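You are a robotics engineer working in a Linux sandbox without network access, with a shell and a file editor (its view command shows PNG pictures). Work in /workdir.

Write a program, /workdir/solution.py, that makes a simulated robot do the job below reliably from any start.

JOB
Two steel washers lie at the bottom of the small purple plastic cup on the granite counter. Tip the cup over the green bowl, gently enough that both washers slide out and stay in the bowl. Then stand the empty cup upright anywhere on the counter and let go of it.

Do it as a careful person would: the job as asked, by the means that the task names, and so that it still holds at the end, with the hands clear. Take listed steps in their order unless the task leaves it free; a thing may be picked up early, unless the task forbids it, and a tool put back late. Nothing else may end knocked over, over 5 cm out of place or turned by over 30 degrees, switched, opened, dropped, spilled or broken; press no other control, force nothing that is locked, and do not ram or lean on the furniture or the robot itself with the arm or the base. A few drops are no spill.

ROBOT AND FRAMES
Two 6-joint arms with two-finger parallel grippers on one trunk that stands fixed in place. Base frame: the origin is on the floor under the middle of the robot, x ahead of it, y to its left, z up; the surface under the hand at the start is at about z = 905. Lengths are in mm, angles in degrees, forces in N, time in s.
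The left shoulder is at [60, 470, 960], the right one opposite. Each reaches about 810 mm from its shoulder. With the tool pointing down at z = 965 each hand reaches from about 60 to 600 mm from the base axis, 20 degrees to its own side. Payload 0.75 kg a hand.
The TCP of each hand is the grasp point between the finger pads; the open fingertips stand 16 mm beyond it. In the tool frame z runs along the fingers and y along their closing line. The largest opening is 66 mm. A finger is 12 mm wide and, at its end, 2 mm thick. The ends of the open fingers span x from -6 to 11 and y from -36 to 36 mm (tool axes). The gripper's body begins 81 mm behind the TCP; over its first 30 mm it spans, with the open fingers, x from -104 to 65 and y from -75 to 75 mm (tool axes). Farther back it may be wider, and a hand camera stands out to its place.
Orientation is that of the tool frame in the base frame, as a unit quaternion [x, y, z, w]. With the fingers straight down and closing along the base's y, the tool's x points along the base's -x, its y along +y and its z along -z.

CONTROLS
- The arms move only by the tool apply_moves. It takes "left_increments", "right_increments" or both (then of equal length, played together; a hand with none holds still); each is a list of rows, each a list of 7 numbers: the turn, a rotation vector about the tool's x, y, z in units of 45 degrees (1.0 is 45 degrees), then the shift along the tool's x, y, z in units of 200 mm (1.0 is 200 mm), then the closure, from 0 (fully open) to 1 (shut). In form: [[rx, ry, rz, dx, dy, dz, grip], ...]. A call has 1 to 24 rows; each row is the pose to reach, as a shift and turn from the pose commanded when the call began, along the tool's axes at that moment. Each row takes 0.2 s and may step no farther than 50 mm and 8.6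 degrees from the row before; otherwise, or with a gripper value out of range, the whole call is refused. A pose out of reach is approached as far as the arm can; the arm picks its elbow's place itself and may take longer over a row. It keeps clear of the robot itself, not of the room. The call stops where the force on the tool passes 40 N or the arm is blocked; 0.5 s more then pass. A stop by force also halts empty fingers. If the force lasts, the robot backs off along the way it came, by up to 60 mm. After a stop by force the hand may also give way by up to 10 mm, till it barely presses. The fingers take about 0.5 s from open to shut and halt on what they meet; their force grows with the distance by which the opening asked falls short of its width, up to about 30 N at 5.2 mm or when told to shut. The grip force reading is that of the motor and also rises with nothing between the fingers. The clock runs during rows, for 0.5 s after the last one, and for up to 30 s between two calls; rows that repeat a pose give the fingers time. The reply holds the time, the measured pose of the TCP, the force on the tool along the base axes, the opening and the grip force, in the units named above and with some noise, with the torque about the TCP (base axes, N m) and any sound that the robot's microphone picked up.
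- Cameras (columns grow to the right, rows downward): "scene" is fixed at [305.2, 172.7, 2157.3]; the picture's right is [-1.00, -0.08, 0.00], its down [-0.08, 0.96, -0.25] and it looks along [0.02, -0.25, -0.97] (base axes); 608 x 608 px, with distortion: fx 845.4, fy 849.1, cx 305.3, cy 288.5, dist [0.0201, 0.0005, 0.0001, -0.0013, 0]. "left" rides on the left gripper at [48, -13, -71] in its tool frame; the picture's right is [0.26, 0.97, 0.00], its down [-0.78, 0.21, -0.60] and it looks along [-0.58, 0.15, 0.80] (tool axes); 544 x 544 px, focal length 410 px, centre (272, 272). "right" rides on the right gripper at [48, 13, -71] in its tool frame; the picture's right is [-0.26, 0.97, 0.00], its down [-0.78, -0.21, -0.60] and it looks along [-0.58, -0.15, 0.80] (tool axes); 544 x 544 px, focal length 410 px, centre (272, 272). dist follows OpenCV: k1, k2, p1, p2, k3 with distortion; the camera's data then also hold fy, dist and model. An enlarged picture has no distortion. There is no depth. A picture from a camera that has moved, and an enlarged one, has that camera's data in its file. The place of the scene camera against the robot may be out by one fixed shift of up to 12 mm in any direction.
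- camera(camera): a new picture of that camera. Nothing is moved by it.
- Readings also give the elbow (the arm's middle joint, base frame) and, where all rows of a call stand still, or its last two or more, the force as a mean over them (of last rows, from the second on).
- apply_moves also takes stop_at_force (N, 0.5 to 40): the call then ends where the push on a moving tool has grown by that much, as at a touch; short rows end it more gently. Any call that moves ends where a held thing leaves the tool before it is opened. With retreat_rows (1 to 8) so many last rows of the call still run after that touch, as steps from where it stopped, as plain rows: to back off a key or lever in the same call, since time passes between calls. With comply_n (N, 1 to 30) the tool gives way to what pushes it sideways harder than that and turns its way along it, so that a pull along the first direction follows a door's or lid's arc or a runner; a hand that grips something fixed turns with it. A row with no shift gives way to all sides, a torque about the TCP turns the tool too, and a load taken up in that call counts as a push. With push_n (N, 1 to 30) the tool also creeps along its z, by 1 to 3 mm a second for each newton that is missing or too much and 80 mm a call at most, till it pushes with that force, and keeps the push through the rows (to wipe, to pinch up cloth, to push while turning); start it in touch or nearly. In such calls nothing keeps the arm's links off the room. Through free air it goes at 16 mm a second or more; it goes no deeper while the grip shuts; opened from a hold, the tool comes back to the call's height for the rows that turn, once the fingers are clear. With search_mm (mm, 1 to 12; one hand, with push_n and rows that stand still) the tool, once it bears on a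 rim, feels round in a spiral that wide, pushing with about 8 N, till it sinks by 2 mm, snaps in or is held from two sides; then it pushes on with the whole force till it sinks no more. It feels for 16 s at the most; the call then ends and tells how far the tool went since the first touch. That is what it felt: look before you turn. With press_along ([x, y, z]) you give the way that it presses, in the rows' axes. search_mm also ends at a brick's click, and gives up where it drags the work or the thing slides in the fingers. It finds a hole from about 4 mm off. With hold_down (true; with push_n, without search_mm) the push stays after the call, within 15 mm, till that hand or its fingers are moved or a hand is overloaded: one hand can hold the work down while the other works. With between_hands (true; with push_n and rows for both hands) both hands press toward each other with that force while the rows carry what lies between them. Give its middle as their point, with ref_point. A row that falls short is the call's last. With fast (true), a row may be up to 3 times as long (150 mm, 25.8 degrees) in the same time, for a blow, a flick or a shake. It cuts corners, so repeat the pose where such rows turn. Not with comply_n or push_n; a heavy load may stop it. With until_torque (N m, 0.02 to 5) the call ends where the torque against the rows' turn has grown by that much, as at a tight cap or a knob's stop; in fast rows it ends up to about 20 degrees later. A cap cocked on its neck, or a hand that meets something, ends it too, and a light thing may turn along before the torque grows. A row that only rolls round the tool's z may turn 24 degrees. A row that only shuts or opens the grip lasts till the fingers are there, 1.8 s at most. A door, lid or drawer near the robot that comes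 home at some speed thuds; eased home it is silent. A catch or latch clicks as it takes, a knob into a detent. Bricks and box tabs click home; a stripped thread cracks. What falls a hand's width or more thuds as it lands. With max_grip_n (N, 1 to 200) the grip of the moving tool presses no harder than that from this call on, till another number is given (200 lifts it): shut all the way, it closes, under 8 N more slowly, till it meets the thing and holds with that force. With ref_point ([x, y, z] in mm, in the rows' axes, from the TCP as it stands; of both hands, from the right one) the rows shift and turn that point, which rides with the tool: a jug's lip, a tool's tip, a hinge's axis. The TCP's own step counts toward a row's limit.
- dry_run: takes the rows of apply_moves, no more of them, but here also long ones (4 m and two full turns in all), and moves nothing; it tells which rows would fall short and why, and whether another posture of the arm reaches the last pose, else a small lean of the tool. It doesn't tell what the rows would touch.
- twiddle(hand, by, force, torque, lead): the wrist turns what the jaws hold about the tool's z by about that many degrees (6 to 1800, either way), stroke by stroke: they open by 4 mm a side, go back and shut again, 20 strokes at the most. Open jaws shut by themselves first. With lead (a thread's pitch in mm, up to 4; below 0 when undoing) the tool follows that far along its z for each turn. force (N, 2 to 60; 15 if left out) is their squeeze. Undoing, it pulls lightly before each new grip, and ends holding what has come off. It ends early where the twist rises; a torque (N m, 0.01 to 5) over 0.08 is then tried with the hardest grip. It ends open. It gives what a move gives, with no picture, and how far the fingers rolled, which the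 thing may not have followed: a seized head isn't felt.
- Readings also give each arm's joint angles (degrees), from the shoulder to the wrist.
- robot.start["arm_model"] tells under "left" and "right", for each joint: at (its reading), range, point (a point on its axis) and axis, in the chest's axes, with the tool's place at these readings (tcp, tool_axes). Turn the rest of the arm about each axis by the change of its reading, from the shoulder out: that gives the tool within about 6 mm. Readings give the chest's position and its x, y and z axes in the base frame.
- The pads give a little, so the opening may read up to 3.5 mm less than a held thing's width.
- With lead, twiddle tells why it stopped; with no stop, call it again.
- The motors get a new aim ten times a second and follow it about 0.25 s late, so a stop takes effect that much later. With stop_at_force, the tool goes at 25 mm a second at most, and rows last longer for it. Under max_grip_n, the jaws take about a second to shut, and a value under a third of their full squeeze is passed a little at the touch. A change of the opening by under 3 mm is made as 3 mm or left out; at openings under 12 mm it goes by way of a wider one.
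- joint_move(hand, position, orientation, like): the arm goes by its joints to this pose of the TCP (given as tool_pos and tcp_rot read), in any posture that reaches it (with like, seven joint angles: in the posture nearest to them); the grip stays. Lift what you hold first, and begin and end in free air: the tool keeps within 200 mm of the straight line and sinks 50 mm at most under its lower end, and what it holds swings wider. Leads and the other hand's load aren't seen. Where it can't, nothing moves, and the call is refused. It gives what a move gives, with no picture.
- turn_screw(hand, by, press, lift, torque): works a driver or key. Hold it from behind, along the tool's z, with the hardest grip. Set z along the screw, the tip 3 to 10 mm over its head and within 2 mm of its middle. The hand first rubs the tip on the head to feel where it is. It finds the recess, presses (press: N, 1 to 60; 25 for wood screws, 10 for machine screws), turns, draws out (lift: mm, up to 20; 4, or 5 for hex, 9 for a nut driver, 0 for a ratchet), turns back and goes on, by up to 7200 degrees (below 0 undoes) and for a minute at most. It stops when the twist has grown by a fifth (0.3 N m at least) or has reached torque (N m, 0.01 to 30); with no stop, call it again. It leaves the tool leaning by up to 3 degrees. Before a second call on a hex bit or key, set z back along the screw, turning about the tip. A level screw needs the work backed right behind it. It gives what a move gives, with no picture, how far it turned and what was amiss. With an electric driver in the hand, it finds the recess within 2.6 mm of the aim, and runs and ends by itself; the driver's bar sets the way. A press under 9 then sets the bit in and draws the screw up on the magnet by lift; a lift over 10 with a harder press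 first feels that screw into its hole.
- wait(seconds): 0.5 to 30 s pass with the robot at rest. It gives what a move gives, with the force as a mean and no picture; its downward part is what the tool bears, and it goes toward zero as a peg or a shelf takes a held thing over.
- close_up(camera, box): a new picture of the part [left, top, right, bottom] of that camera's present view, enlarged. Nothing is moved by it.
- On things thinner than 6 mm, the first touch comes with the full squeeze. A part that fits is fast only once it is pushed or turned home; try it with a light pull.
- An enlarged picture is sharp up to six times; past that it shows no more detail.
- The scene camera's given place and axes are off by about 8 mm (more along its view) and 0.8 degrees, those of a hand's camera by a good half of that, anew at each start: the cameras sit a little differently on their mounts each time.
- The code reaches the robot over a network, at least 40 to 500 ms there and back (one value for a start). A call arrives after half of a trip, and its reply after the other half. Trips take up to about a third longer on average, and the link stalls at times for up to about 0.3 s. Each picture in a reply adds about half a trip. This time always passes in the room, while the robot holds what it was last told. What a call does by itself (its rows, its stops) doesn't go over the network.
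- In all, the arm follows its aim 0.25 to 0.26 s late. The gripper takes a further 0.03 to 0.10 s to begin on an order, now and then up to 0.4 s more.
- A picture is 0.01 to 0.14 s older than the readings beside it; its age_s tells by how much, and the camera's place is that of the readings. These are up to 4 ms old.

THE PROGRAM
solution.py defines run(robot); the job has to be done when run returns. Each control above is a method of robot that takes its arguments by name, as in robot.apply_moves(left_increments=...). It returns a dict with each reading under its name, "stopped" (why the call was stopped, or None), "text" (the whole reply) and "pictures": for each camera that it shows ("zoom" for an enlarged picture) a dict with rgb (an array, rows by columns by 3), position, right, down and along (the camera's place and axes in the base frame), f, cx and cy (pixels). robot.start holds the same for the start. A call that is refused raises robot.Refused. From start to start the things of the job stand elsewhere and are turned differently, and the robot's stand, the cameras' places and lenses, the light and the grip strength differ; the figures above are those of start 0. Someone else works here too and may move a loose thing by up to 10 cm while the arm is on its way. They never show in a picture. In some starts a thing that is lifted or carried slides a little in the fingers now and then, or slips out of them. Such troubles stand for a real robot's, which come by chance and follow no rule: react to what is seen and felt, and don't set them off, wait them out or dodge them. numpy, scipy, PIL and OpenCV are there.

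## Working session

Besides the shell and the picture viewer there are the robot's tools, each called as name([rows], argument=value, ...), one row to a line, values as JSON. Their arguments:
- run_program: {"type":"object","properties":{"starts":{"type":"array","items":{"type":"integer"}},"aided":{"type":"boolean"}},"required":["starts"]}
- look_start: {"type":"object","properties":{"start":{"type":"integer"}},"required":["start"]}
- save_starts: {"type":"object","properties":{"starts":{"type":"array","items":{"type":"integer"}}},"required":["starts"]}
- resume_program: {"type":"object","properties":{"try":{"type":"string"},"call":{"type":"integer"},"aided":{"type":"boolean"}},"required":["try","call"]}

Start 0 reads:
clock: 0.0
left_tool_pos: [300.3, 469.8, 1158.4]
left_tcp_rot: [-0.001, 1.0, 0.001, -0.003]
left_contact_force: [0.5, 0.8, 0.6]
left_moment: [0.03, 0.02, 0.0]
left_gripper_width: 66.0
left_gripper_force: 0.1
left_joint angles: [0.1, -19.3, 0.0, 90.8, -0.1, 108.9, 0.1]
left_elbow: [17.1, 470.0, 1263.0]
right_tool_pos: [300.3, -469.8, 1158.6]
right_tcp_rot: [-0.002, 1.0, 0.0, -0.004]
right_contact_force: [-0.9, 0.4, -0.1]
right_moment: [0.01, -0.07, -0.02]
right_gripper_width: 66.0
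right_gripper_force: 0.0
right_joint angles: [0.0, -19.3, 0.0, 90.7, 0.0, 109.0, -0.3]
right_elbow: [16.9, -470.2, 1263.0]
chest position: [0.1, 0.1, 960.0]
chest axes: [[1.0, 0.0, 0.0], [0.0, 1.0, 0.0], [0.0, 0.0, 1.0]]
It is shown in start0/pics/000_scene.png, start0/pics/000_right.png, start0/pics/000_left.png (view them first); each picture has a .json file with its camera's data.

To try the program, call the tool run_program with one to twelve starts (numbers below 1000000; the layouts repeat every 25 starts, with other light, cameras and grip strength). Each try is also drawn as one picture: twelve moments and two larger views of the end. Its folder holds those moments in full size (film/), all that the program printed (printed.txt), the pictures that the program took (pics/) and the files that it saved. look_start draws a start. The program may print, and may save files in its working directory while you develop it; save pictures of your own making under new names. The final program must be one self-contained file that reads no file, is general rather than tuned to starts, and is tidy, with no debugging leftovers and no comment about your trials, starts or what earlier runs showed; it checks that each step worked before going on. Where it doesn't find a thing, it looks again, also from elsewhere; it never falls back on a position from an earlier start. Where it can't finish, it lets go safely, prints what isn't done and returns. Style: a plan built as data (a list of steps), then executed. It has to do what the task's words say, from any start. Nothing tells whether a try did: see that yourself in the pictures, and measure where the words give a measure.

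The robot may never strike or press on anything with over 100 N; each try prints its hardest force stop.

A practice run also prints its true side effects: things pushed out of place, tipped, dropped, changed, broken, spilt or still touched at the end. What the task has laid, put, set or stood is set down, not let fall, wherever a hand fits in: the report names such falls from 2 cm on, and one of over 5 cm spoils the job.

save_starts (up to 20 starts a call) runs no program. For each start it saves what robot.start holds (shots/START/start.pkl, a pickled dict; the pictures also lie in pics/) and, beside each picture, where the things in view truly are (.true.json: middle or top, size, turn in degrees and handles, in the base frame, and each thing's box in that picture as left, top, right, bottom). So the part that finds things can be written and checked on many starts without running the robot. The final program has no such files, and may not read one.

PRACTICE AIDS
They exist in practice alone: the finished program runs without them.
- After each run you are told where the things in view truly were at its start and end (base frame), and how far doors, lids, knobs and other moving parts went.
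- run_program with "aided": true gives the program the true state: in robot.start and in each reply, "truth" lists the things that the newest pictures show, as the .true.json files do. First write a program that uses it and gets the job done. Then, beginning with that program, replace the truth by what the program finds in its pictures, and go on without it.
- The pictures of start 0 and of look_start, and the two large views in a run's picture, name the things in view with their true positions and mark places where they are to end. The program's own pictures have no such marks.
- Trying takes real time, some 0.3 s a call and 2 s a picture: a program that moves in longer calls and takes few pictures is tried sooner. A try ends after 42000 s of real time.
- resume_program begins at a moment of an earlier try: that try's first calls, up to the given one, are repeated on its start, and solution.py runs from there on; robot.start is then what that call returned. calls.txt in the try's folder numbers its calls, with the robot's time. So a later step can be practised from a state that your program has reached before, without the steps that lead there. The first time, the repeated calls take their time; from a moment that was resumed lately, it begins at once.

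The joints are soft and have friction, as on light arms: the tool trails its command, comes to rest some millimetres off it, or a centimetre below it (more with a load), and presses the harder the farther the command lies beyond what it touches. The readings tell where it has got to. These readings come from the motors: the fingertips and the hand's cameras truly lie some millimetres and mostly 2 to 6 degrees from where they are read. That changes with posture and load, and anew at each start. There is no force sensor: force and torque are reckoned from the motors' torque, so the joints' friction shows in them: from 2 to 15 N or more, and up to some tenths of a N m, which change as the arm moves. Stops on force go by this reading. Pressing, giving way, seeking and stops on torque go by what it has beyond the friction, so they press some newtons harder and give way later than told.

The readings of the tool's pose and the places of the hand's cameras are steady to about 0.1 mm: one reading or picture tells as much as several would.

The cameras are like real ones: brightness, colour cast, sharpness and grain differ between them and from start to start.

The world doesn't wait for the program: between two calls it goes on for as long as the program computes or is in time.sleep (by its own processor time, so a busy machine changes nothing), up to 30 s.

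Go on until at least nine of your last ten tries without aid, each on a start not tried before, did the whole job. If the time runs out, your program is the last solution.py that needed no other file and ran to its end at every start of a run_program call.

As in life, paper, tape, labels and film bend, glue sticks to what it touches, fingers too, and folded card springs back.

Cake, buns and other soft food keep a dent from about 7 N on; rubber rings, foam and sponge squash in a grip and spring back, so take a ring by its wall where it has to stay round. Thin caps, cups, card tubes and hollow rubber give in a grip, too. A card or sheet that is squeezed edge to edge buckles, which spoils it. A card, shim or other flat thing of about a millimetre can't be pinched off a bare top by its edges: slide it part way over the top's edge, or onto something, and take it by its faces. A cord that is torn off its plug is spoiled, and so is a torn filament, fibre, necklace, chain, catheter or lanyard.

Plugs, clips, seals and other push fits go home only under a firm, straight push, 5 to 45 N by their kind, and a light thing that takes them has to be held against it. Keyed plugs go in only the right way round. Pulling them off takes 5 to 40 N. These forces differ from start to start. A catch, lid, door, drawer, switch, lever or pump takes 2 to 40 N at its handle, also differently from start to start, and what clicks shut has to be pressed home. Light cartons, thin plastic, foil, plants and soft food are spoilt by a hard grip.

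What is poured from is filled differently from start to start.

```bash
cd /workdir && ls -laR . | head -50 && cat start0/pics/*.json
```

```text
.:
total 16
drwxr-xr-x  4 agent agent 4096 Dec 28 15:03 .
drwxr-xr-x 22 root  root  4096 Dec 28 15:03 ..
drwxr-xr-x  2 agent agent 4096 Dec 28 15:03 pics
drwxr-xr-x  3 agent agent 4096 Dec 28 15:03 start0

./pics:
total 8
drwxr-xr-x 2 agent agent 4096 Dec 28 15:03 .
drwxr-xr-x 4 agent agent 4096 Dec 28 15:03 ..

./start0:
total 12
drwxr-xr-x 3 agent agent 4096 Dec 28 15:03 .
drwxr-xr-x 4 agent agent 4096 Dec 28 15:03 ..
drwxr-xr-x 2 agent agent 4096 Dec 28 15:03 pics

./start0/pics:
total 1448
drwxr-xr-x 2 agent agent   4096 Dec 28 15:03 .
drwxr-xr-x 3 agent agent   4096 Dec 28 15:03 ..
-rw-r--r-- 1 agent agent    191 Jan  1  1970 000_left.json
-rw-r--r-- 1 agent agent 444966 Jan  1  1970 000_left.png
-rw-r--r-- 1 agent agent    199 Jan  1  1970 000_right.json
-rw-r--r-- 1 agent agent 393048 Jan  1  1970 000_right.png
-rw-r--r-- 1 agent agent    274 Jan  1  1970 000_scene.json
-rw-r--r-- 1 agent agent 619635 Jan  1  1970 000_scene.png
{"position": [252.6, 456.6, 1229.8], "right": [-0.2579, 0.9662, 0.004], "down": [0.78, 0.2057, 0.591], "along": [0.5702, 0.1555, -0.8067], "f": 409.5, "cx": 272.0, "cy": 272.0, "age_s": 0.02}{"position": [252.2, -457.3, 1228.6], "right": [0.2515, 0.9679, -0.0013], "down": [0.7815, -0.2023, 0.5902], "along": [0.5709, -0.1495, -0.8073], "f": 409.5, "cx": 272.0, "cy": 272.0, "age_s": 0.034}{"position": [305.2, 172.7, 2157.3], "right": [-0.9967, -0.0806, 0.0], "down": [-0.078, 0.9646, -0.2519], "along": [0.0203, -0.2511, -0.9678], "f": 845.4, "cx": 305.3, "cy": 288.5, "fy": 849.1, "dist": [0.0201, 0.0005, 0.0001, -0.0013, 0], "model": "radial", "age_s": 0.119}
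```

View /workdir/start0/pics/000_scene.png

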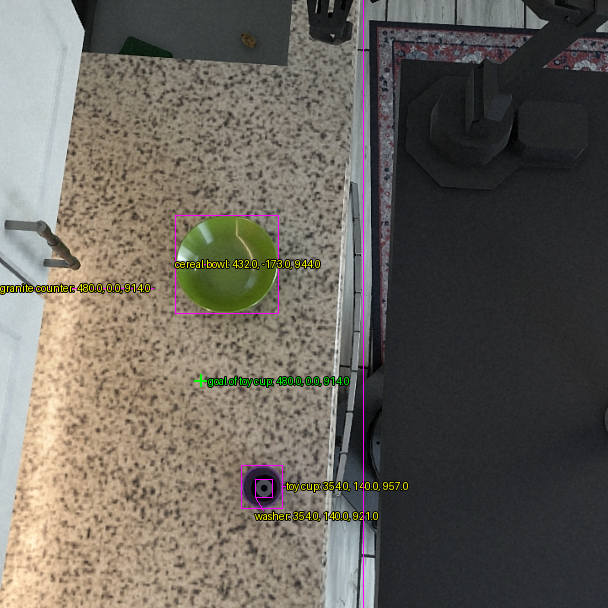

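View /workdir/start0/pics/000_right.png

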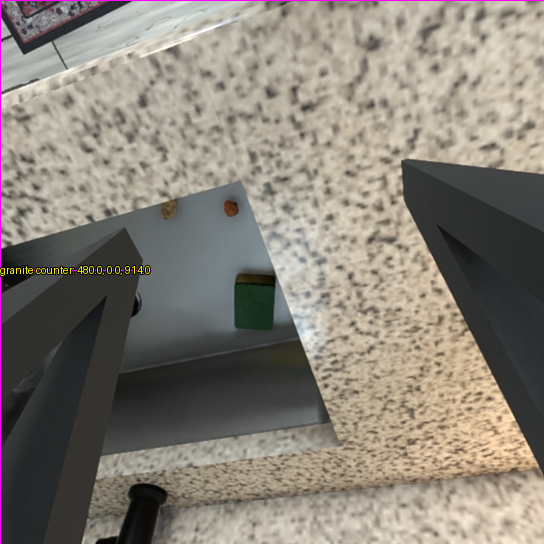

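View /workdir/start0/pics/000_left.png

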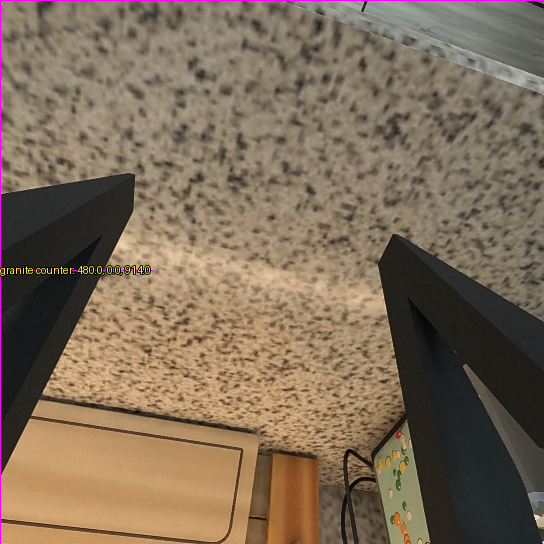

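save_starts(starts=[0,1,2,3,4,5,6,7,8,9,10,11,12,13,14,15,16,17,18,19])

```text
shots/0: start.pkl, pics/000_scene.true.json, pics/000_right.true.json, pics/000_left.true.json
shots/1: start.pkl, pics/000_scene.true.json, pics/000_right.true.json, pics/000_left.true.json
shots/2: start.pkl, pics/000_scene.true.json, pics/000_right.true.json, pics/000_left.true.json
shots/3: start.pkl, pics/000_scene.true.json, pics/000_right.true.json, pics/000_left.true.json
shots/4: start.pkl, pics/000_scene.true.json, pics/000_right.true.json, pics/000_left.true.json
shots/5: start.pkl, pics/000_scene.true.json, pics/000_right.true.json, pics/000_left.true.json
shots/6: start.pkl, pics/000_scene.true.json, pics/000_right.true.json, pics/000_left.true.json
shots/7: start.pkl, pics/000_scene.true.json, pics/000_right.true.json, pics/000_left.true.json
shots/8: start.pkl, pics/000_scene.true.json, pics/000_right.true.json, pics/000_left.true.json
shots/9: start.pkl, pics/000_scene.true.json, pics/000_right.true.json, pics/000_left.true.json
shots/10: start.pkl, pics/000_scene.true.json, pics/000_right.true.json, pics/000_left.true.json
shots/11: start.pkl, pics/000_scene.true.json, pics/000_right.true.json, pics/000_left.true.json
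shots/12: start.pkl, pics/000_scene.true.json, pics/000_right.true.json, pics/000_left.true.json
shots/13: start.pkl, pics/000_scene.true.json, pics/000_right.true.json, pics/000_left.true.json
shots/14: start.pkl, pics/000_scene.true.json, pics/000_right.true.json, pics/000_left.true.json
shots/15: start.pkl, pics/000_scene.true.json, pics/000_right.true.json, pics/000_left.true.json
shots/16: start.pkl, pics/000_scene.true.json, pics/000_right.true.json, pics/000_left.true.json
shots/17: start.pkl, pics/000_scene.true.json, pics/000_right.true.json, pics/000_left.true.json
shots/18: start.pkl, pics/000_scene.true.json, pics/000_right.true.json, pics/000_left.true.json
shots/19: start.pkl, pics/000_scene.true.json, pics/000_right.true.json, pics/000_left.true.json
```

```bash
cd /workdir && ls shots shots/0 shots/0/pics; cat shots/0/pics/*.true.json; nproc; python3 -V
```

```text
shots:
0
1
10
11
12
13
14
15
16
17
18
19
2
3
4
5
6
7
8
9

shots/0:
pics
start.pkl

shots/0/pics:
000_left.json
000_left.png
000_left.true.json
000_right.json
000_right.png
000_right.true.json
000_scene.json
000_scene.png
000_scene.true.json
{"time_s": 0.0, "things": [{"name": "toy cup", "centre": [354.0, 140.0, 957.0], "size": [56.0, 53.0, 85.0], "yaw": -90.0, "tilt": 0, "foot_top_z": [914.0, 999.0]}, {"name": "cereal bowl", "centre": [432.0, -173.0, 944.0], "size": [150.0, 150.0, 60.0], "yaw": 159.0, "tilt": 0, "foot_top_z": [914.0, 974.0]}, {"name": "washer", "centre": [354.0, 140.0, 921.0], "size": [24.0, 24.0, 2.0], "yaw": -90.0, "tilt": 0, "foot_top_z": [920.0, 922.0]}, {"name": "granite counter", "top": [480.0, 0.0, 914.0], "size": [960.0, 380.0], "yaw": -90.0, "box": [0, 0, 544, 544]}]}{"time_s": 0.0, "things": [{"name": "toy cup", "centre": [354.0, 140.0, 957.0], "size": [56.0, 53.0,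 85.0], "yaw": -90.0, "tilt": 0, "foot_top_z": [914.0, 999.0]}, {"name": "cereal bowl", "centre": [432.0, -173.0, 944.0], "size": [150.0, 150.0, 60.0], "yaw": 159.0, "tilt": 0, "foot_top_z": [914.0, 974.0]}, {"name": "washer", "centre": [354.0, 140.0, 921.0], "size": [24.0, 24.0, 2.0], "yaw": -90.0, "tilt": 0, "foot_top_z": [920.0, 922.0]}, {"name": "granite counter", "top": [480.0, 0.0, 914.0], "size": [960.0, 380.0], "yaw": -90.0, "box": [0, 0, 544, 544]}]}{"time_s": 0.0, "things": [{"name": "toy cup", "centre": [354.0, 140.0, 957.0], "size": [56.0, 53.0, 85.0], "yaw": -90.0, "tilt": 0, "foot_top_z": [914.0, 999.0], "box": [241, 465, 282, 508]}, {"name": "cereal bowl", "centre": [432.0, -173.0, 944.0], "size": [150.0, 150.0, 60.0], "yaw": 159.0, "tilt": 0, "foot_top_z": [914.0, 974.0], "box": [175, 215, 278, 313]}, {"name": "washer", "centre": [354.0, 140.0, 921.0], "size": [24.0, 24.0, 2.0], "yaw": -90.0, "tilt": 0, "foot_top_z": [920.0, 922.0], "box": [255, 479, 272, 497]}, {"name": "granite counter", "top": [480.0, 0.0, 914.0], "size": [960.0, 380.0], "yaw": -90.0, "box": [-4, -35, 363, 612]}]}2
Python 3.13.15
```

save_starts(starts=[20,21,22,23,24,25,26,27,28,29,30,31,32,33,34,35,36,37,38,39])

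```text
shots/20: start.pkl, pics/000_scene.true.json, pics/000_right.true.json, pics/000_left.true.json
shots/21: start.pkl, pics/000_scene.true.json, pics/000_right.true.json, pics/000_left.true.json
shots/22: start.pkl, pics/000_scene.true.json, pics/000_right.true.json, pics/000_left.true.json
shots/23: start.pkl, pics/000_scene.true.json, pics/000_right.true.json, pics/000_left.true.json
shots/24: start.pkl, pics/000_scene.true.json, pics/000_right.true.json, pics/000_left.true.json
shots/25: start.pkl, pics/000_scene.true.json, pics/000_right.true.json, pics/000_left.true.json
shots/26: start.pkl, pics/000_scene.true.json, pics/000_right.true.json, pics/000_left.true.json
shots/27: start.pkl, pics/000_scene.true.json, pics/000_right.true.json, pics/000_left.true.json
shots/28: start.pkl, pics/000_scene.true.json, pics/000_right.true.json, pics/000_left.true.json
shots/29: start.pkl, pics/000_scene.true.json, pics/000_right.true.json, pics/000_left.true.json
shots/30: start.pkl, pics/000_scene.true.json, pics/000_right.true.json, pics/000_left.true.json
shots/31: start.pkl, pics/000_scene.true.json, pics/000_right.true.json, pics/000_left.true.json
shots/32: start.pkl, pics/000_scene.true.json, pics/000_right.true.json, pics/000_left.true.json
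shots/33: start.pkl, pics/000_scene.true.json, pics/000_right.true.json, pics/000_left.true.json
shots/34: start.pkl, pics/000_scene.true.json, pics/000_right.true.json, pics/000_left.true.json
shots/35: start.pkl, pics/000_scene.true.json, pics/000_right.true.json, pics/000_left.true.json
shots/36: start.pkl, pics/000_scene.true.json, pics/000_right.true.json, pics/000_left.true.json
shots/37: start.pkl, pics/000_scene.true.json, pics/000_right.true.json, pics/000_left.true.json
shots/38: start.pkl, pics/000_scene.true.json, pics/000_right.true.json, pics/000_left.true.json
shots/39: start.pkl, pics/000_scene.true.json, pics/000_right.true.json, pics/000_left.true.json
```

```bash
cd /workdir && cat > summ.py <<'E'
import pickle, json, numpy as np
from PIL import Image
for s in range(40):
    d=pickle.load(open(f'shots/{s}/start.pkl','rb'))
    t=json.load(open(f'shots/{s}/pics/000_scene.true.json'))
    print(s, [(x['name'][:6], x.get('centre',x.get('top')), x['size'], x['yaw']) for x in t['things']], np.round(d['pictures']['scene']['position']), d['left_tool_pos'])
d=pickle.load(open(f'shots/0/start.pkl','rb'))
for k,v in d.items():
    if k!='pictures': print(k, v)
print({k:(v if k!='rgb' else v.shape) for k,v in d['pictures']['scene'].items()})
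for n in range(3):
    W=Image.new('RGB',(608*3,608*3))
    for i in range(9):
        s=n*9+i
        W.paste(Image.open(f'shots/{s}/pics/000_scene.png'),(608*(i%3),608*(i//3)))
    W.save(f'pics/m{n}.png')
E
python3 summ.py
```

```text
0 [('toy cu', [354.0, 140.0, 957.0], [56.0, 53.0, 85.0], -90.0), ('cereal', [432.0, -173.0, 944.0], [150.0, 150.0, 60.0], 159.0), ('washer', [354.0, 140.0, 921.0], [24.0, 24.0, 2.0], -90.0), ('granit', [480.0, 0.0, 914.0], [960.0, 380.0], -90.0)] [ 305.  173. 2157.] [300.3, 469.8, 1158.4]
1 [('toy cu', [500.0, -74.0, 957.0], [56.0, 53.0, 85.0], -90.0), ('cereal', [539.0, -238.0, 944.0], [150.0, 150.0, 60.0], -95.0), ('washer', [500.0, -74.0, 921.0], [24.0, 24.0, 2.0], -90.0), ('granit', [580.0, -50.0, 914.0], [960.0, 380.0], -90.0)] [ 596. -127. 2171.] [300.6, 469.7, 1158.1]Traceback (most recent call last):
  File "/workdir/summ.py", line 6, in <module>
    print(s, [(x['name'][:6], x.get('centre',x.get('top')), x['size'], x['yaw']) for x in t['things']], np.round(d['pictures']['scene']['position']), d['left_tool_pos'])
                                                            ~^^^^^^^^
KeyError: 'size'
```

```bash
cd /workdir && sed -i "s/x\['size'\], x\['yaw'\]/x.get('size'), x.get('yaw')/" summ.py && python3 summ.py; cat shots/2/pics/000_scene.true.json
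```

```text
0 [('toy cu', [354.0, 140.0, 957.0], [56.0, 53.0, 85.0], -90.0), ('cereal', [432.0, -173.0, 944.0], [150.0, 150.0, 60.0], 159.0), ('washer', [354.0, 140.0, 921.0], [24.0, 24.0, 2.0], -90.0), ('granit', [480.0, 0.0, 914.0], [960.0, 380.0], -90.0)] [ 305.  173. 2157.] [300.3, 469.8, 1158.4]
1 [('toy cu', [500.0, -74.0, 957.0], [56.0, 53.0, 85.0], -90.0), ('cereal', [539.0, -238.0, 944.0], [150.0, 150.0, 60.0], -95.0), ('washer', [500.0, -74.0, 921.0], [24.0, 24.0, 2.0], -90.0), ('granit', [580.0, -50.0, 914.0], [960.0, 380.0], -90.0)] [ 596. -127. 2171.] [300.6, 469.7, 1158.1]
2 [('toy cu', [450.0, 140.0, 957.0], [56.0, 53.0, 85.0], -90.0), ('cereal', [438.0, -112.0, 944.0], [150.0, 150.0, 60.0], -132.0), ('washer', [450.0, 140.0, 921.0], [24.0, 24.0, 2.0], -90.0), ('granit', [580.0, 0.0, 914.0], [960.0, 380.0], -90.0), ('dishwa', [376.0, -325.0, 835.0], None, None)] [ 378.   46. 2173.] [300.1, 470.6, 1157.8]
3 [('toy cu', [450.0, 132.0, 957.0], [56.0, 53.0, 85.0], -90.0), ('cereal', [443.0, -60.0, 944.0], [150.0, 150.0, 60.0], -169.0), ('washer', [450.0, 132.0, 921.0], [24.0, 24.0, 2.0], -90.0), ('granit', [530.0, -150.0, 914.0], [960.0, 380.0], -90.0), ('toaste', [566.0, 649.0, 961.0], None, None), ('toaste', [560.0, 719.0, 961.0], None, None), ('toaste', [655.0, 685.0, 1023.0], None, None)] [ 493.  191. 2189.] [300.1, 470.3, 1157.7]
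4 [('toy cu', [450.0, 197.0, 957.0], [56.0, 53.0, 85.0], -90.0), ('cereal', [490.0, -118.0, 944.0], [150.0, 150.0, 60.0], 162.0), ('washer', [450.0, 197.0, 921.0], [24.0, 24.0, 2.0], -90.0), ('granit', [530.0, -50.0, 914.0], [960.0, 380.0], -90.0)] [ 525.   99. 2171.] [300.5, 469.8, 1158.3]
5 [('toy cu', [545.0, 90.0, 957.0], [56.0, 53.0, 85.0], -90.0), ('cereal', [483.0, -58.0, 944.0], [150.0, 150.0, 60.0], 9.0), ('washer', [545.0, 90.0, 921.0], [24.0, 24.0, 2.0], -90.0), ('granit', [530.0, -50.0, 914.0], [960.0, 380.0], -90.0)] [ 446.  107. 2164.] [300.7, 470.3, 1158.0]
6 [('toy cu', [361.0, 90.0, 957.0], [56.0, 53.0, 85.0], -90.0), ('cereal', [490.0, -104.0, 944.0], [150.0, 150.0, 60.0], -110.0), ('granit', [480.0, -50.0, 914.0], [960.0, 380.0], -90.0), ('dishwa', [276.0, -375.0, 835.0], None, None), ('toaste', [516.0, 749.0, 961.0], None, None), ('narrow', [481.0, 337.0, 775.0], None, None)] [-105. -752. 1716.] [300.4, 469.6, 1158.2]
7 [('toy cu', [500.0, 52.0, 957.0], [56.0, 53.0, 85.0], -90.0), ('cereal', [427.0, -131.0, 944.0], [150.0, 150.0, 60.0], -87.0), ('washer', [500.0, 52.0, 921.0], [24.0, 24.0, 2.0], -90.0), ('granit', [580.0, -50.0, 914.0], [960.0, 380.0], -90.0), ('dishwa', [376.0, -375.0, 835.0], None, None)] [ 575.  315. 2136.] [300.4, 469.7, 1157.5]
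8 [('toy cu', [450.0, 259.0, 957.0], [56.0, 53.0, 85.0], -90.0), ('cereal', [441.0, -1.0, 944.0], [150.0, 150.0, 60.0], -102.0), ('washer', [450.0, 259.0, 921.0], [24.0, 24.0, 2.0], -90.0), ('granit', [530.0, -50.0, 914.0], [960.0, 380.0], -90.0), ('toaste', [566.0, 749.0, 961.0], None, None)] [ 501.   42. 2178.] [300.3, 470.1, 1157.9]
9 [('toy cu', [500.0, 248.0, 957.0], [56.0, 53.0, 85.0], -90.0), ('cereal', [459.0, 76.0, 944.0], [150.0, 150.0, 60.0], -13.0), ('washer', [500.0, 248.0, 921.0], [24.0, 24.0, 2.0], -90.0), ('granit', [580.0, 200.0, 914.0], [960.0, 380.0], -90.0), ('sink t', [401.0, -683.0, 790.0], None, None)] [ 667.  283. 2172.] [300.7, 470.2, 1157.7]
10 [('toy cu', [544.0, 90.0, 957.0], [56.0, 53.0, 85.0], -90.0), ('cereal', [546.0, -102.0, 944.0], [150.0, 150.0, 60.0], -2.0), ('washer', [544.0, 90.0, 921.0], [24.0, 24.0, 2.0], -90.0), ('granit', [480.0, -50.0, 914.0], [960.0, 380.0], -90.0), ('narrow', [481.0, 337.0, 775.0], None, None)] [ 156.  133. 2089.] [300.0, 469.6, 1158.0]
11 [('toy cu', [450.0, -23.0, 957.0], [56.0, 53.0, 85.0], -90.0), ('cereal', [566.0, -149.0, 944.0], [150.0, 150.0, 60.0], -98.0), ('washer', [450.0, -23.0, 921.0], [24.0, 24.0, 2.0], -90.0), ('granit', [530.0, -100.0, 914.0], [960.0, 380.0], -90.0), ('toaste', [560.0, 769.0, 961.0], None, None)] [ 185.  168. 2138.] [300.3, 470.4, 1157.8]
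12 [('toy cu', [400.0, 119.0, 957.0], [56.0, 53.0, 85.0], -90.0), ('cereal', [386.0, -130.0, 944.0], [150.0, 150.0, 60.0], 116.0), ('granit', [480.0, 100.0, 914.0], [960.0, 380.0], -90.0), ('narrow', [481.0, 487.0, 775.0], None, None)] [   9.  519. 1953.] [300.4, 469.4, 1158.2]
13 [('toy cu', [400.0, 199.0, 957.0], [56.0, 53.0, 85.0], -90.0), ('cereal', [445.0, -13.0, 944.0], [150.0, 150.0, 60.0], -25.0), ('washer', [400.0, 199.0, 921.0], [24.0, 24.0, 2.0], -90.0), ('granit', [480.0, 0.0, 914.0], [960.0, 380.0], -90.0), ('narrow', [481.0, 387.0, 775.0], None, None)] [ 106.  210. 2093.] [300.5, 470.2, 1158.5]
14 [('toy cu', [450.0, -31.0, 957.0], [56.0, 53.0, 85.0], -90.0), ('cereal', [453.0, -186.0, 944.0], [150.0, 150.0, 60.0], -50.0), ('washer', [450.0, -31.0, 921.0], [24.0, 24.0, 2.0], -90.0), ('granit', [530.0, -50.0, 914.0], [960.0, 380.0], -90.0)] [ 448.   52. 2176.] [300.4, 470.7, 1158.1]
15 [('toy cu', [547.0, 140.0, 957.0], [56.0, 53.0, 85.0], -90.0), ('cereal', [496.0, -90.0, 944.0], [150.0, 150.0, 60.0], -84.0), ('washer', [547.0, 140.0, 921.0], [24.0, 24.0, 2.0], -90.0), ('granit', [480.0, 0.0, 914.0], [960.0, 380.0], -90.0), ('toaste', [516.0, 799.0, 961.0], None, None)] [ 504.  127. 2136.] [300.4, 470.0, 1158.2]
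16 [('toy cu', [314.0, 40.0, 957.0], [56.0, 53.0, 85.0], -90.0), ('cereal', [441.0, -130.0, 944.0], [150.0, 150.0, 60.0], -16.0), ('granit', [480.0, -100.0, 914.0], [960.0, 380.0], -90.0), ('toaste', [510.0, 769.0, 961.0], None, None)] [ 213.  696. 1897.] [300.4, 470.5, 1157.7]
17 [('toy cu', [500.0, -52.0, 957.0], [56.0, 53.0, 85.0], -90.0), ('cereal', [423.0, -176.0, 944.0], [150.0, 150.0, 60.0], -97.0), ('granit', [580.0, -50.0, 914.0], [960.0, 380.0], -90.0)] [ 177.  964. 2090.] [300.3, 470.6, 1157.8]
18 [('toy cu', [450.0, 185.0, 957.0], [56.0, 53.0, 85.0], -90.0), ('cereal', [435.0, -50.0, 944.0], [150.0, 150.0, 60.0], 172.0), ('washer', [450.0, 185.0, 921.0], [24.0, 24.0, 2.0], -90.0), ('granit', [530.0, -50.0, 914.0], [960.0, 380.0], -90.0), ('toaste', [566.0, 749.0, 961.0], None, None)] [ 452.  237. 2147.] [300.3, 470.0, 1158.7]
19 [('toy cu', [543.0, 140.0, 957.0], [56.0, 53.0, 85.0], -90.0), ('cereal', [456.0, -27.0, 944.0], [150.0, 150.0, 60.0], -86.0), ('washer', [543.0, 140.0, 921.0], [24.0, 24.0, 2.0], -90.0), ('granit', [530.0, 0.0, 914.0], [960.0, 380.0], -90.0)] [ 611. -114. 2146.] [300.0, 469.9, 1158.0]
20 [('toy cu', [450.0, -24.0, 957.0], [56.0, 53.0, 85.0], -90.0), ('cereal', [533.0, -272.0, 944.0], [150.0, 150.0, 60.0], 66.0), ('washer', [450.0, -24.0, 921.0], [24.0, 24.0, 2.0], -90.0), ('granit', [530.0, -100.0, 914.0], [960.0, 380.0], -90.0), ('toaste', [560.0, 769.0, 961.0], None, None)] [ 588.   95. 2181.] [300.5, 470.3, 1157.3]
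21 [('toy cu', [523.0, 90.0, 957.0], [56.0, 53.0, 85.0], -90.0), ('cereal', [415.0, -71.0, 944.0], [150.0, 150.0, 60.0], 19.0), ('dishwa', [276.0, -375.0, 835.0], None, None), ('toaste', [516.0, 749.0, 961.0], None, None), ('narrow', [481.0, 337.0, 775.0], None, None)] [-111. -773. 1630.] [300.2, 470.0, 1158.3]
22 [('toy cu', [395.0, 140.0, 957.0], [56.0, 53.0, 85.0], -90.0), ('cereal', [432.0, -29.0, 944.0], [150.0, 150.0, 60.0], -103.0), ('washer', [395.0, 140.0, 921.0], [24.0, 24.0, 2.0], -90.0), ('granit', [530.0, 0.0, 914.0], [960.0, 380.0], -90.0)] [ 442.  201. 2157.] [300.0, 470.4, 1157.9]
23 [('toy cu', [450.0, -71.0, 957.0], [56.0, 53.0, 85.0], -90.0), ('cereal', [540.0, -261.0, 944.0], [150.0, 150.0, 60.0], -162.0), ('washer', [450.0, -71.0, 921.0], [24.0, 24.0, 2.0], -90.0), ('granit', [530.0, -100.0, 914.0], [960.0, 380.0], -90.0), ('toaste', [566.0, 699.0, 961.0], None, None)] [ 542.   66. 2191.] [300.5, 469.8, 1157.7]
24 [('toy cu', [400.0, 73.0, 957.0], [56.0, 53.0, 85.0], -90.0), ('cereal', [524.0, -110.0, 944.0], [150.0, 150.0, 60.0], -40.0), ('washer', [400.0, 73.0, 921.0], [24.0, 24.0, 2.0], -90.0), ('granit', [480.0, -200.0, 914.0], [960.0, 380.0], -90.0), ('toaste', [516.0, 599.0, 961.0], None, None), ('toaste', [510.0, 669.0, 961.0], None, None), ('toaste', [605.0, 635.0, 1023.0], None, None), ('toaste', [645.0, 635.0, 1001.0], [156.0, 250.0, 175.0], -90.0)] [ 439.  121. 2219.] [300.0, 470.2, 1158.0]
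25 [('toy cu', [354.0, 140.0, 957.0], [56.0, 53.0, 85.0], -90.0), ('cereal', [432.0, -173.0, 944.0], [150.0, 150.0, 60.0], 159.0), ('washer', [354.0, 140.0, 921.0], [24.0, 24.0, 2.0], -90.0), ('granit', [480.0, 0.0, 914.0], [960.0, 380.0], -90.0), ('toaste', [516.0, 799.0, 961.0], None, None)] [ 336.  148. 2163.] [300.2, 469.7, 1158.2]
26 [('toy cu', [500.0, -74.0, 957.0], [56.0, 53.0, 85.0], -90.0), ('cereal', [539.0, -238.0, 944.0], [150.0, 150.0, 60.0], -95.0), ('washer', [500.0, -74.0, 921.0], [24.0, 24.0, 2.0], -90.0), ('granit', [580.0, -50.0, 914.0], [960.0, 380.0], -90.0)] [ 638. -311. 2133.] [300.5, 469.6, 1158.0]
27 [('toy cu', [450.0, 140.0, 957.0], [56.0, 53.0, 85.0], -90.0), ('cereal', [438.0, -112.0, 944.0], [150.0, 150.0, 60.0], -132.0), ('granit', [580.0, 0.0, 914.0], [960.0, 380.0], -90.0), ('dishwa', [376.0, -325.0, 835.0], None, None)] [ 352. -833. 1744.] [300.5, 470.6, 1157.9]
28 [('toy cu', [450.0, 132.0, 957.0], [56.0, 53.0, 85.0], -90.0), ('cereal', [443.0, -60.0, 944.0], [150.0, 150.0, 60.0], -169.0), ('washer', [450.0, 132.0, 921.0], [24.0, 24.0, 2.0], -90.0), ('granit', [530.0, -150.0, 914.0], [960.0, 380.0], -90.0), ('toaste', [566.0, 649.0, 961.0], None, None), ('toaste', [655.0, 685.0, 1023.0], None, None)] [ 109.  181. 2133.] [300.0, 470.4, 1157.9]
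29 [('toy cu', [450.0, 197.0, 957.0], [56.0, 53.0, 85.0], -90.0), ('cereal', [490.0, -118.0, 944.0], [150.0, 150.0, 60.0], 162.0), ('washer', [450.0, 197.0, 921.0], [24.0, 24.0, 2.0], -90.0), ('granit', [530.0, -50.0, 914.0], [960.0, 380.0], -90.0)] [ 450.   92. 2174.] [300.4, 469.8, 1158.4]
30 [('toy cu', [545.0, 90.0, 957.0], [56.0, 53.0, 85.0], -90.0), ('cereal', [483.0, -58.0, 944.0], [150.0, 150.0, 60.0], 9.0), ('washer', [545.0, 90.0, 921.0], [24.0, 24.0, 2.0], -90.0), ('granit', [530.0, -50.0, 914.0], [960.0, 380.0], -90.0)] [ 601.  258. 2124.] [300.5, 470.3, 1158.2]
31 [('toy cu', [361.0, 90.0, 957.0], [56.0, 53.0, 85.0], -90.0), ('cereal', [490.0, -104.0, 944.0], [150.0, 150.0, 60.0], -110.0), ('washer', [361.0, 90.0, 921.0], [24.0, 24.0, 2.0], -90.0), ('granit', [480.0, -50.0, 914.0], [960.0, 380.0], -90.0)] [ 291.   18. 2186.] [300.3, 469.7, 1157.9]
32 [('toy cu', [500.0, 52.0, 957.0], [56.0, 53.0, 85.0], -90.0), ('cereal', [427.0, -131.0, 944.0], [150.0, 150.0, 60.0], -87.0), ('washer', [500.0, 52.0, 921.0], [24.0, 24.0, 2.0], -90.0), ('granit', [580.0, -50.0, 914.0], [960.0, 380.0], -90.0), ('dishwa', [376.0, -375.0, 835.0], None, None)] [ 642. -234. 2164.] [300.4, 469.9, 1157.6]
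33 [('toy cu', [450.0, 259.0, 957.0], [56.0, 53.0, 85.0], -90.0), ('cereal', [441.0, -1.0, 944.0], [150.0, 150.0, 60.0], -102.0), ('washer', [450.0, 259.0, 921.0], [24.0, 24.0, 2.0], -90.0), ('granit', [530.0, -50.0, 914.0], [960.0, 380.0], -90.0), ('toaste', [566.0, 749.0, 961.0], None, None)] [ 424.  123. 2170.] [300.5, 470.0, 1158.1]
34 [('toy cu', [500.0, 248.0, 957.0], [56.0, 53.0, 85.0], -90.0), ('cereal', [459.0, 76.0, 944.0], [150.0, 150.0, 60.0], -13.0), ('granit', [580.0, 200.0, 914.0], [960.0, 380.0], -90.0), ('sink t', [401.0, -683.0, 790.0], None, None)] [ 332.  828. 1898.] [300.6, 470.2, 1157.7]
35 [('toy cu', [544.0, 90.0, 957.0], [56.0, 53.0, 85.0], -90.0), ('cereal', [546.0, -102.0, 944.0], [150.0, 150.0, 60.0], -2.0), ('washer', [544.0, 90.0, 921.0], [24.0, 24.0, 2.0], -90.0), ('granit', [480.0, -50.0, 914.0], [960.0, 380.0], -90.0), ('narrow', [481.0, 337.0, 775.0], None, None)] [ 124.  156. 2073.] [300.0, 469.6, 1157.8]
36 [('toy cu', [450.0, -23.0, 957.0], [56.0, 53.0, 85.0], -90.0), ('cereal', [566.0, -149.0, 944.0], [150.0, 150.0, 60.0], -98.0), ('washer', [450.0, -23.0, 921.0], [24.0, 24.0, 2.0], -90.0), ('granit', [530.0, -100.0, 914.0], [960.0, 380.0], -90.0)] [ 111.  111. 2126.] [300.2, 470.4, 1157.9]
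37 [('toy cu', [400.0, 119.0, 957.0], [56.0, 53.0, 85.0], -90.0), ('cereal', [386.0, -130.0, 944.0], [150.0, 150.0, 60.0], 116.0), ('washer', [400.0, 119.0, 921.0], [24.0, 24.0, 2.0], -90.0), ('granit', [480.0, 100.0, 914.0], [960.0, 380.0], -90.0), ('narrow', [481.0, 487.0, 775.0], None, None)] [ 329. -252. 2105.] [300.3, 469.4, 1158.1]
38 [('toy cu', [400.0, 199.0, 957.0], [56.0, 53.0, 85.0], -90.0), ('cereal', [445.0, -13.0, 944.0], [150.0, 150.0, 60.0], -25.0), ('granit', [480.0, 0.0, 914.0], [960.0, 380.0], -90.0), ('dishwa', [276.0, -325.0, 835.0], None, None), ('narrow', [481.0, 387.0, 775.0], None, None), ('toaste', [516.0, 799.0, 961.0], None, None)] [ -39. -735. 1686.] [300.4, 470.3, 1157.9]
39 [('toy cu', [450.0, -31.0, 957.0], [56.0, 53.0, 85.0], -90.0), ('cereal', [453.0, -186.0, 944.0], [150.0, 150.0, 60.0], -50.0), ('washer', [450.0, -31.0, 921.0], [24.0, 24.0, 2.0], -90.0), ('granit', [530.0, -50.0, 914.0], [960.0, 380.0], -90.0)] [ 226.  130. 2139.] [300.2, 470.5, 1157.9]
stopped None
text clock: 0.0
left_tool_pos: [300.3, 469.8, 1158.4]
left_tcp_rot: [-0.001, 1.0, 0.001, -0.003]
left_contact_force: [0.5, 0.8, 0.6]
left_moment: [0.03, 0.02, 0.0]
left_gripper_width: 66.0
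left_gripper_force: 0.1
left_joint angles: [0.1, -19.3, 0.0, 90.8, -0.1, 108.9, 0.1]
left_elbow: [17.1, 470.0, 1263.0]
right_tool_pos: [300.3, -469.8, 1158.6]
right_tcp_rot: [-0.002, 1.0, 0.0, -0.004]
right_contact_force: [-0.9, 0.4, -0.1]
right_moment: [0.01, -0.07, -0.02]
right_gripper_width: 66.0
right_gripper_force: 0.0
right_joint angles: [0.0, -19.3, 0.0, 90.7, 0.0, 109.0, -0.3]
right_elbow: [16.9, -470.2, 1263.0]
chest position: [0.1, 0.1, 960.0]
chest axes: [[1.0, 0.0, 0.0], [0.0, 1.0, 0.0], [0.0, 0.0, 1.0]]
clock 0.0
left_tool_pos [300.3, 469.8, 1158.4]
left_tcp_rot [-0.001, 1.0, 0.001, -0.003]
left_contact_force [0.5, 0.8, 0.6]
left_moment [0.03, 0.02, 0.0]
left_gripper_width 66.0
left_gripper_force 0.1
left_joint angles [0.1, -19.3, 0.0, 90.8, -0.1, 108.9, 0.1]
left_elbow [17.1, 470.0, 1263.0]
right_tool_pos [300.3, -469.8, 1158.6]
right_tcp_rot [-0.002, 1.0, 0.0, -0.004]
right_contact_force [-0.9, 0.4, -0.1]
right_moment [0.01, -0.07, -0.02]
right_gripper_width 66.0
right_gripper_force 0.0
right_joint angles [0.0, -19.3, 0.0, 90.7, 0.0, 109.0, -0.3]
right_elbow [16.9, -470.2, 1263.0]
chest position [0.1, 0.1, 960.0]
chest axes [[1.0, 0.0, 0.0], [0.0, 1.0, 0.0], [0.0, 0.0, 1.0]]
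arm_model {'left': {'at': [0.12, -19.28, 0.0, 90.79, -0.13, 108.89, 0.14], 'range': [[-175.0, 175.0], [-104.0, 70.0], [0.0, 0.0], [2.0, 178.0], [-175.0, 175.0], [-105.0, 126.0], [-175.0, 175.0]], 'point': [[60.0, 470.0, -48.1], [60.0, 470.0, 0.0], [60.0, 470.0, 0.0], [17.1, 470.1, 302.8], [206.8, 469.7, 366.3], [301.6, 469.5, 398.0], [300.9, 469.7, 293.3]], 'axis': [[0.0, 0.0, -1.0], [0.002, 1.0, 0.0], [0.0, 0.0, 0.0], [0.002, 1.0, 0.0], [-0.9484, 0.0019, -0.3172], [0.0013, 1.0, 0.0021], [0.007, -0.0021, 1.0]], 'slides': [False, False, False, False, False, False, False], 'tcp': [300.3, 469.9, 198.3], 'tool_axes': [[-1.0, -0.0019, 0.0062], [-0.0019, 1.0, 0.0021], [-0.0062, 0.0021, -1.0]]}, 'right': {'at': [0.0, -19.27, 0.0, 90.71, 0.05, 108.96, -0.27], 'range': [[-175.0, 175.0], [-104.0, 70.0], [0.0, 0.0], [2.0, 178.0], [-175.0, 175.0], [-105.0, 126.0], [-175.0, 175.0]], 'point': [[60.0, -470.0, -48.0], [60.0, -470.0, 0.0], [60.0, -470.0, 0.0], [17.2, -470.0, 302.8], [206.8, -470.0, 366.5], [301.6, -470.0, 398.3], [300.9, -469.9, 293.6]], 'axis': [[0.0, 0.0, 1.0], [0.0, 1.0, 0.0], [0.0, 0.0, 0.0], [0.0, 1.0, 0.0], [0.948, 0.0, 0.3183], [-0.0003, 1.0, 0.0008], [-0.007, 0.0008, -1.0]], 'slides': [False, False, False, False, False, False, False], 'tcp': [300.3, -469.8, 198.6], 'tool_axes': [[-1.0, -0.0043, 0.0062], [-0.0043, 1.0, 0.0008], [-0.0062, 0.0008, -1.0]]}}
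{'position': array([ 305.2,  172.7, 2157.3]), 'right': array([-0.9967, -0.0806,  0.    ]), 'down': array([-0.078 ,  0.9646, -0.2519]), 'along': array([ 0.0203, -0.2511, -0.9678]), 'f': 845.4, 'cx': 305.3, 'cy': 288.5, 'fy': 849.1, 'dist': array([ 0.0201,  0.0005,  0.0001, -0.0013,  0.    ]), 'model': 'radial', 'age_s': 0.119, 'rgb': (608, 608, 3)}
{"time_s": 0.0, "things": [{"name": "toy cup", "centre": [450.0, 140.0, 957.0], "size": [56.0, 53.0, 85.0], "yaw": -90.0, "tilt": 0, "foot_top_z": [914.0, 999.0], "box": [214, 290, 250, 326]}, {"name": "cereal bowl", "centre": [438.0, -112.0, 944.0], "size": [150.0, 150.0, 60.0], "yaw": -132.0, "tilt": 0, "foot_top_z": [914.0, 974.0], "box": [340, 228, 432, 321]}, {"name": "washer", "centre": [450.0, 140.0, 921.0], "size": [24.0, 24.0, 2.0], "yaw": -90.0, "tilt": 0, "foot_top_z": [920.0, 922.0], "box": [229, 303, 244, 316]}, {"name": "granite counter", "top": [580.0, 0.0, 914.0], "size": [960.0, 380.0], "yaw": -90.0, "box": [-18, -36, 627, 438]}, {"name": "dishwasher start button", "centre": [376.0, -325.0, 835.0], "handles": [[373.0, -325.0, 835.0]], "moves": "slides", "axis": [1.0, 0.0, 0.0], "now": -0.0, "shut_open": [0.0, 3.0]}]}
```

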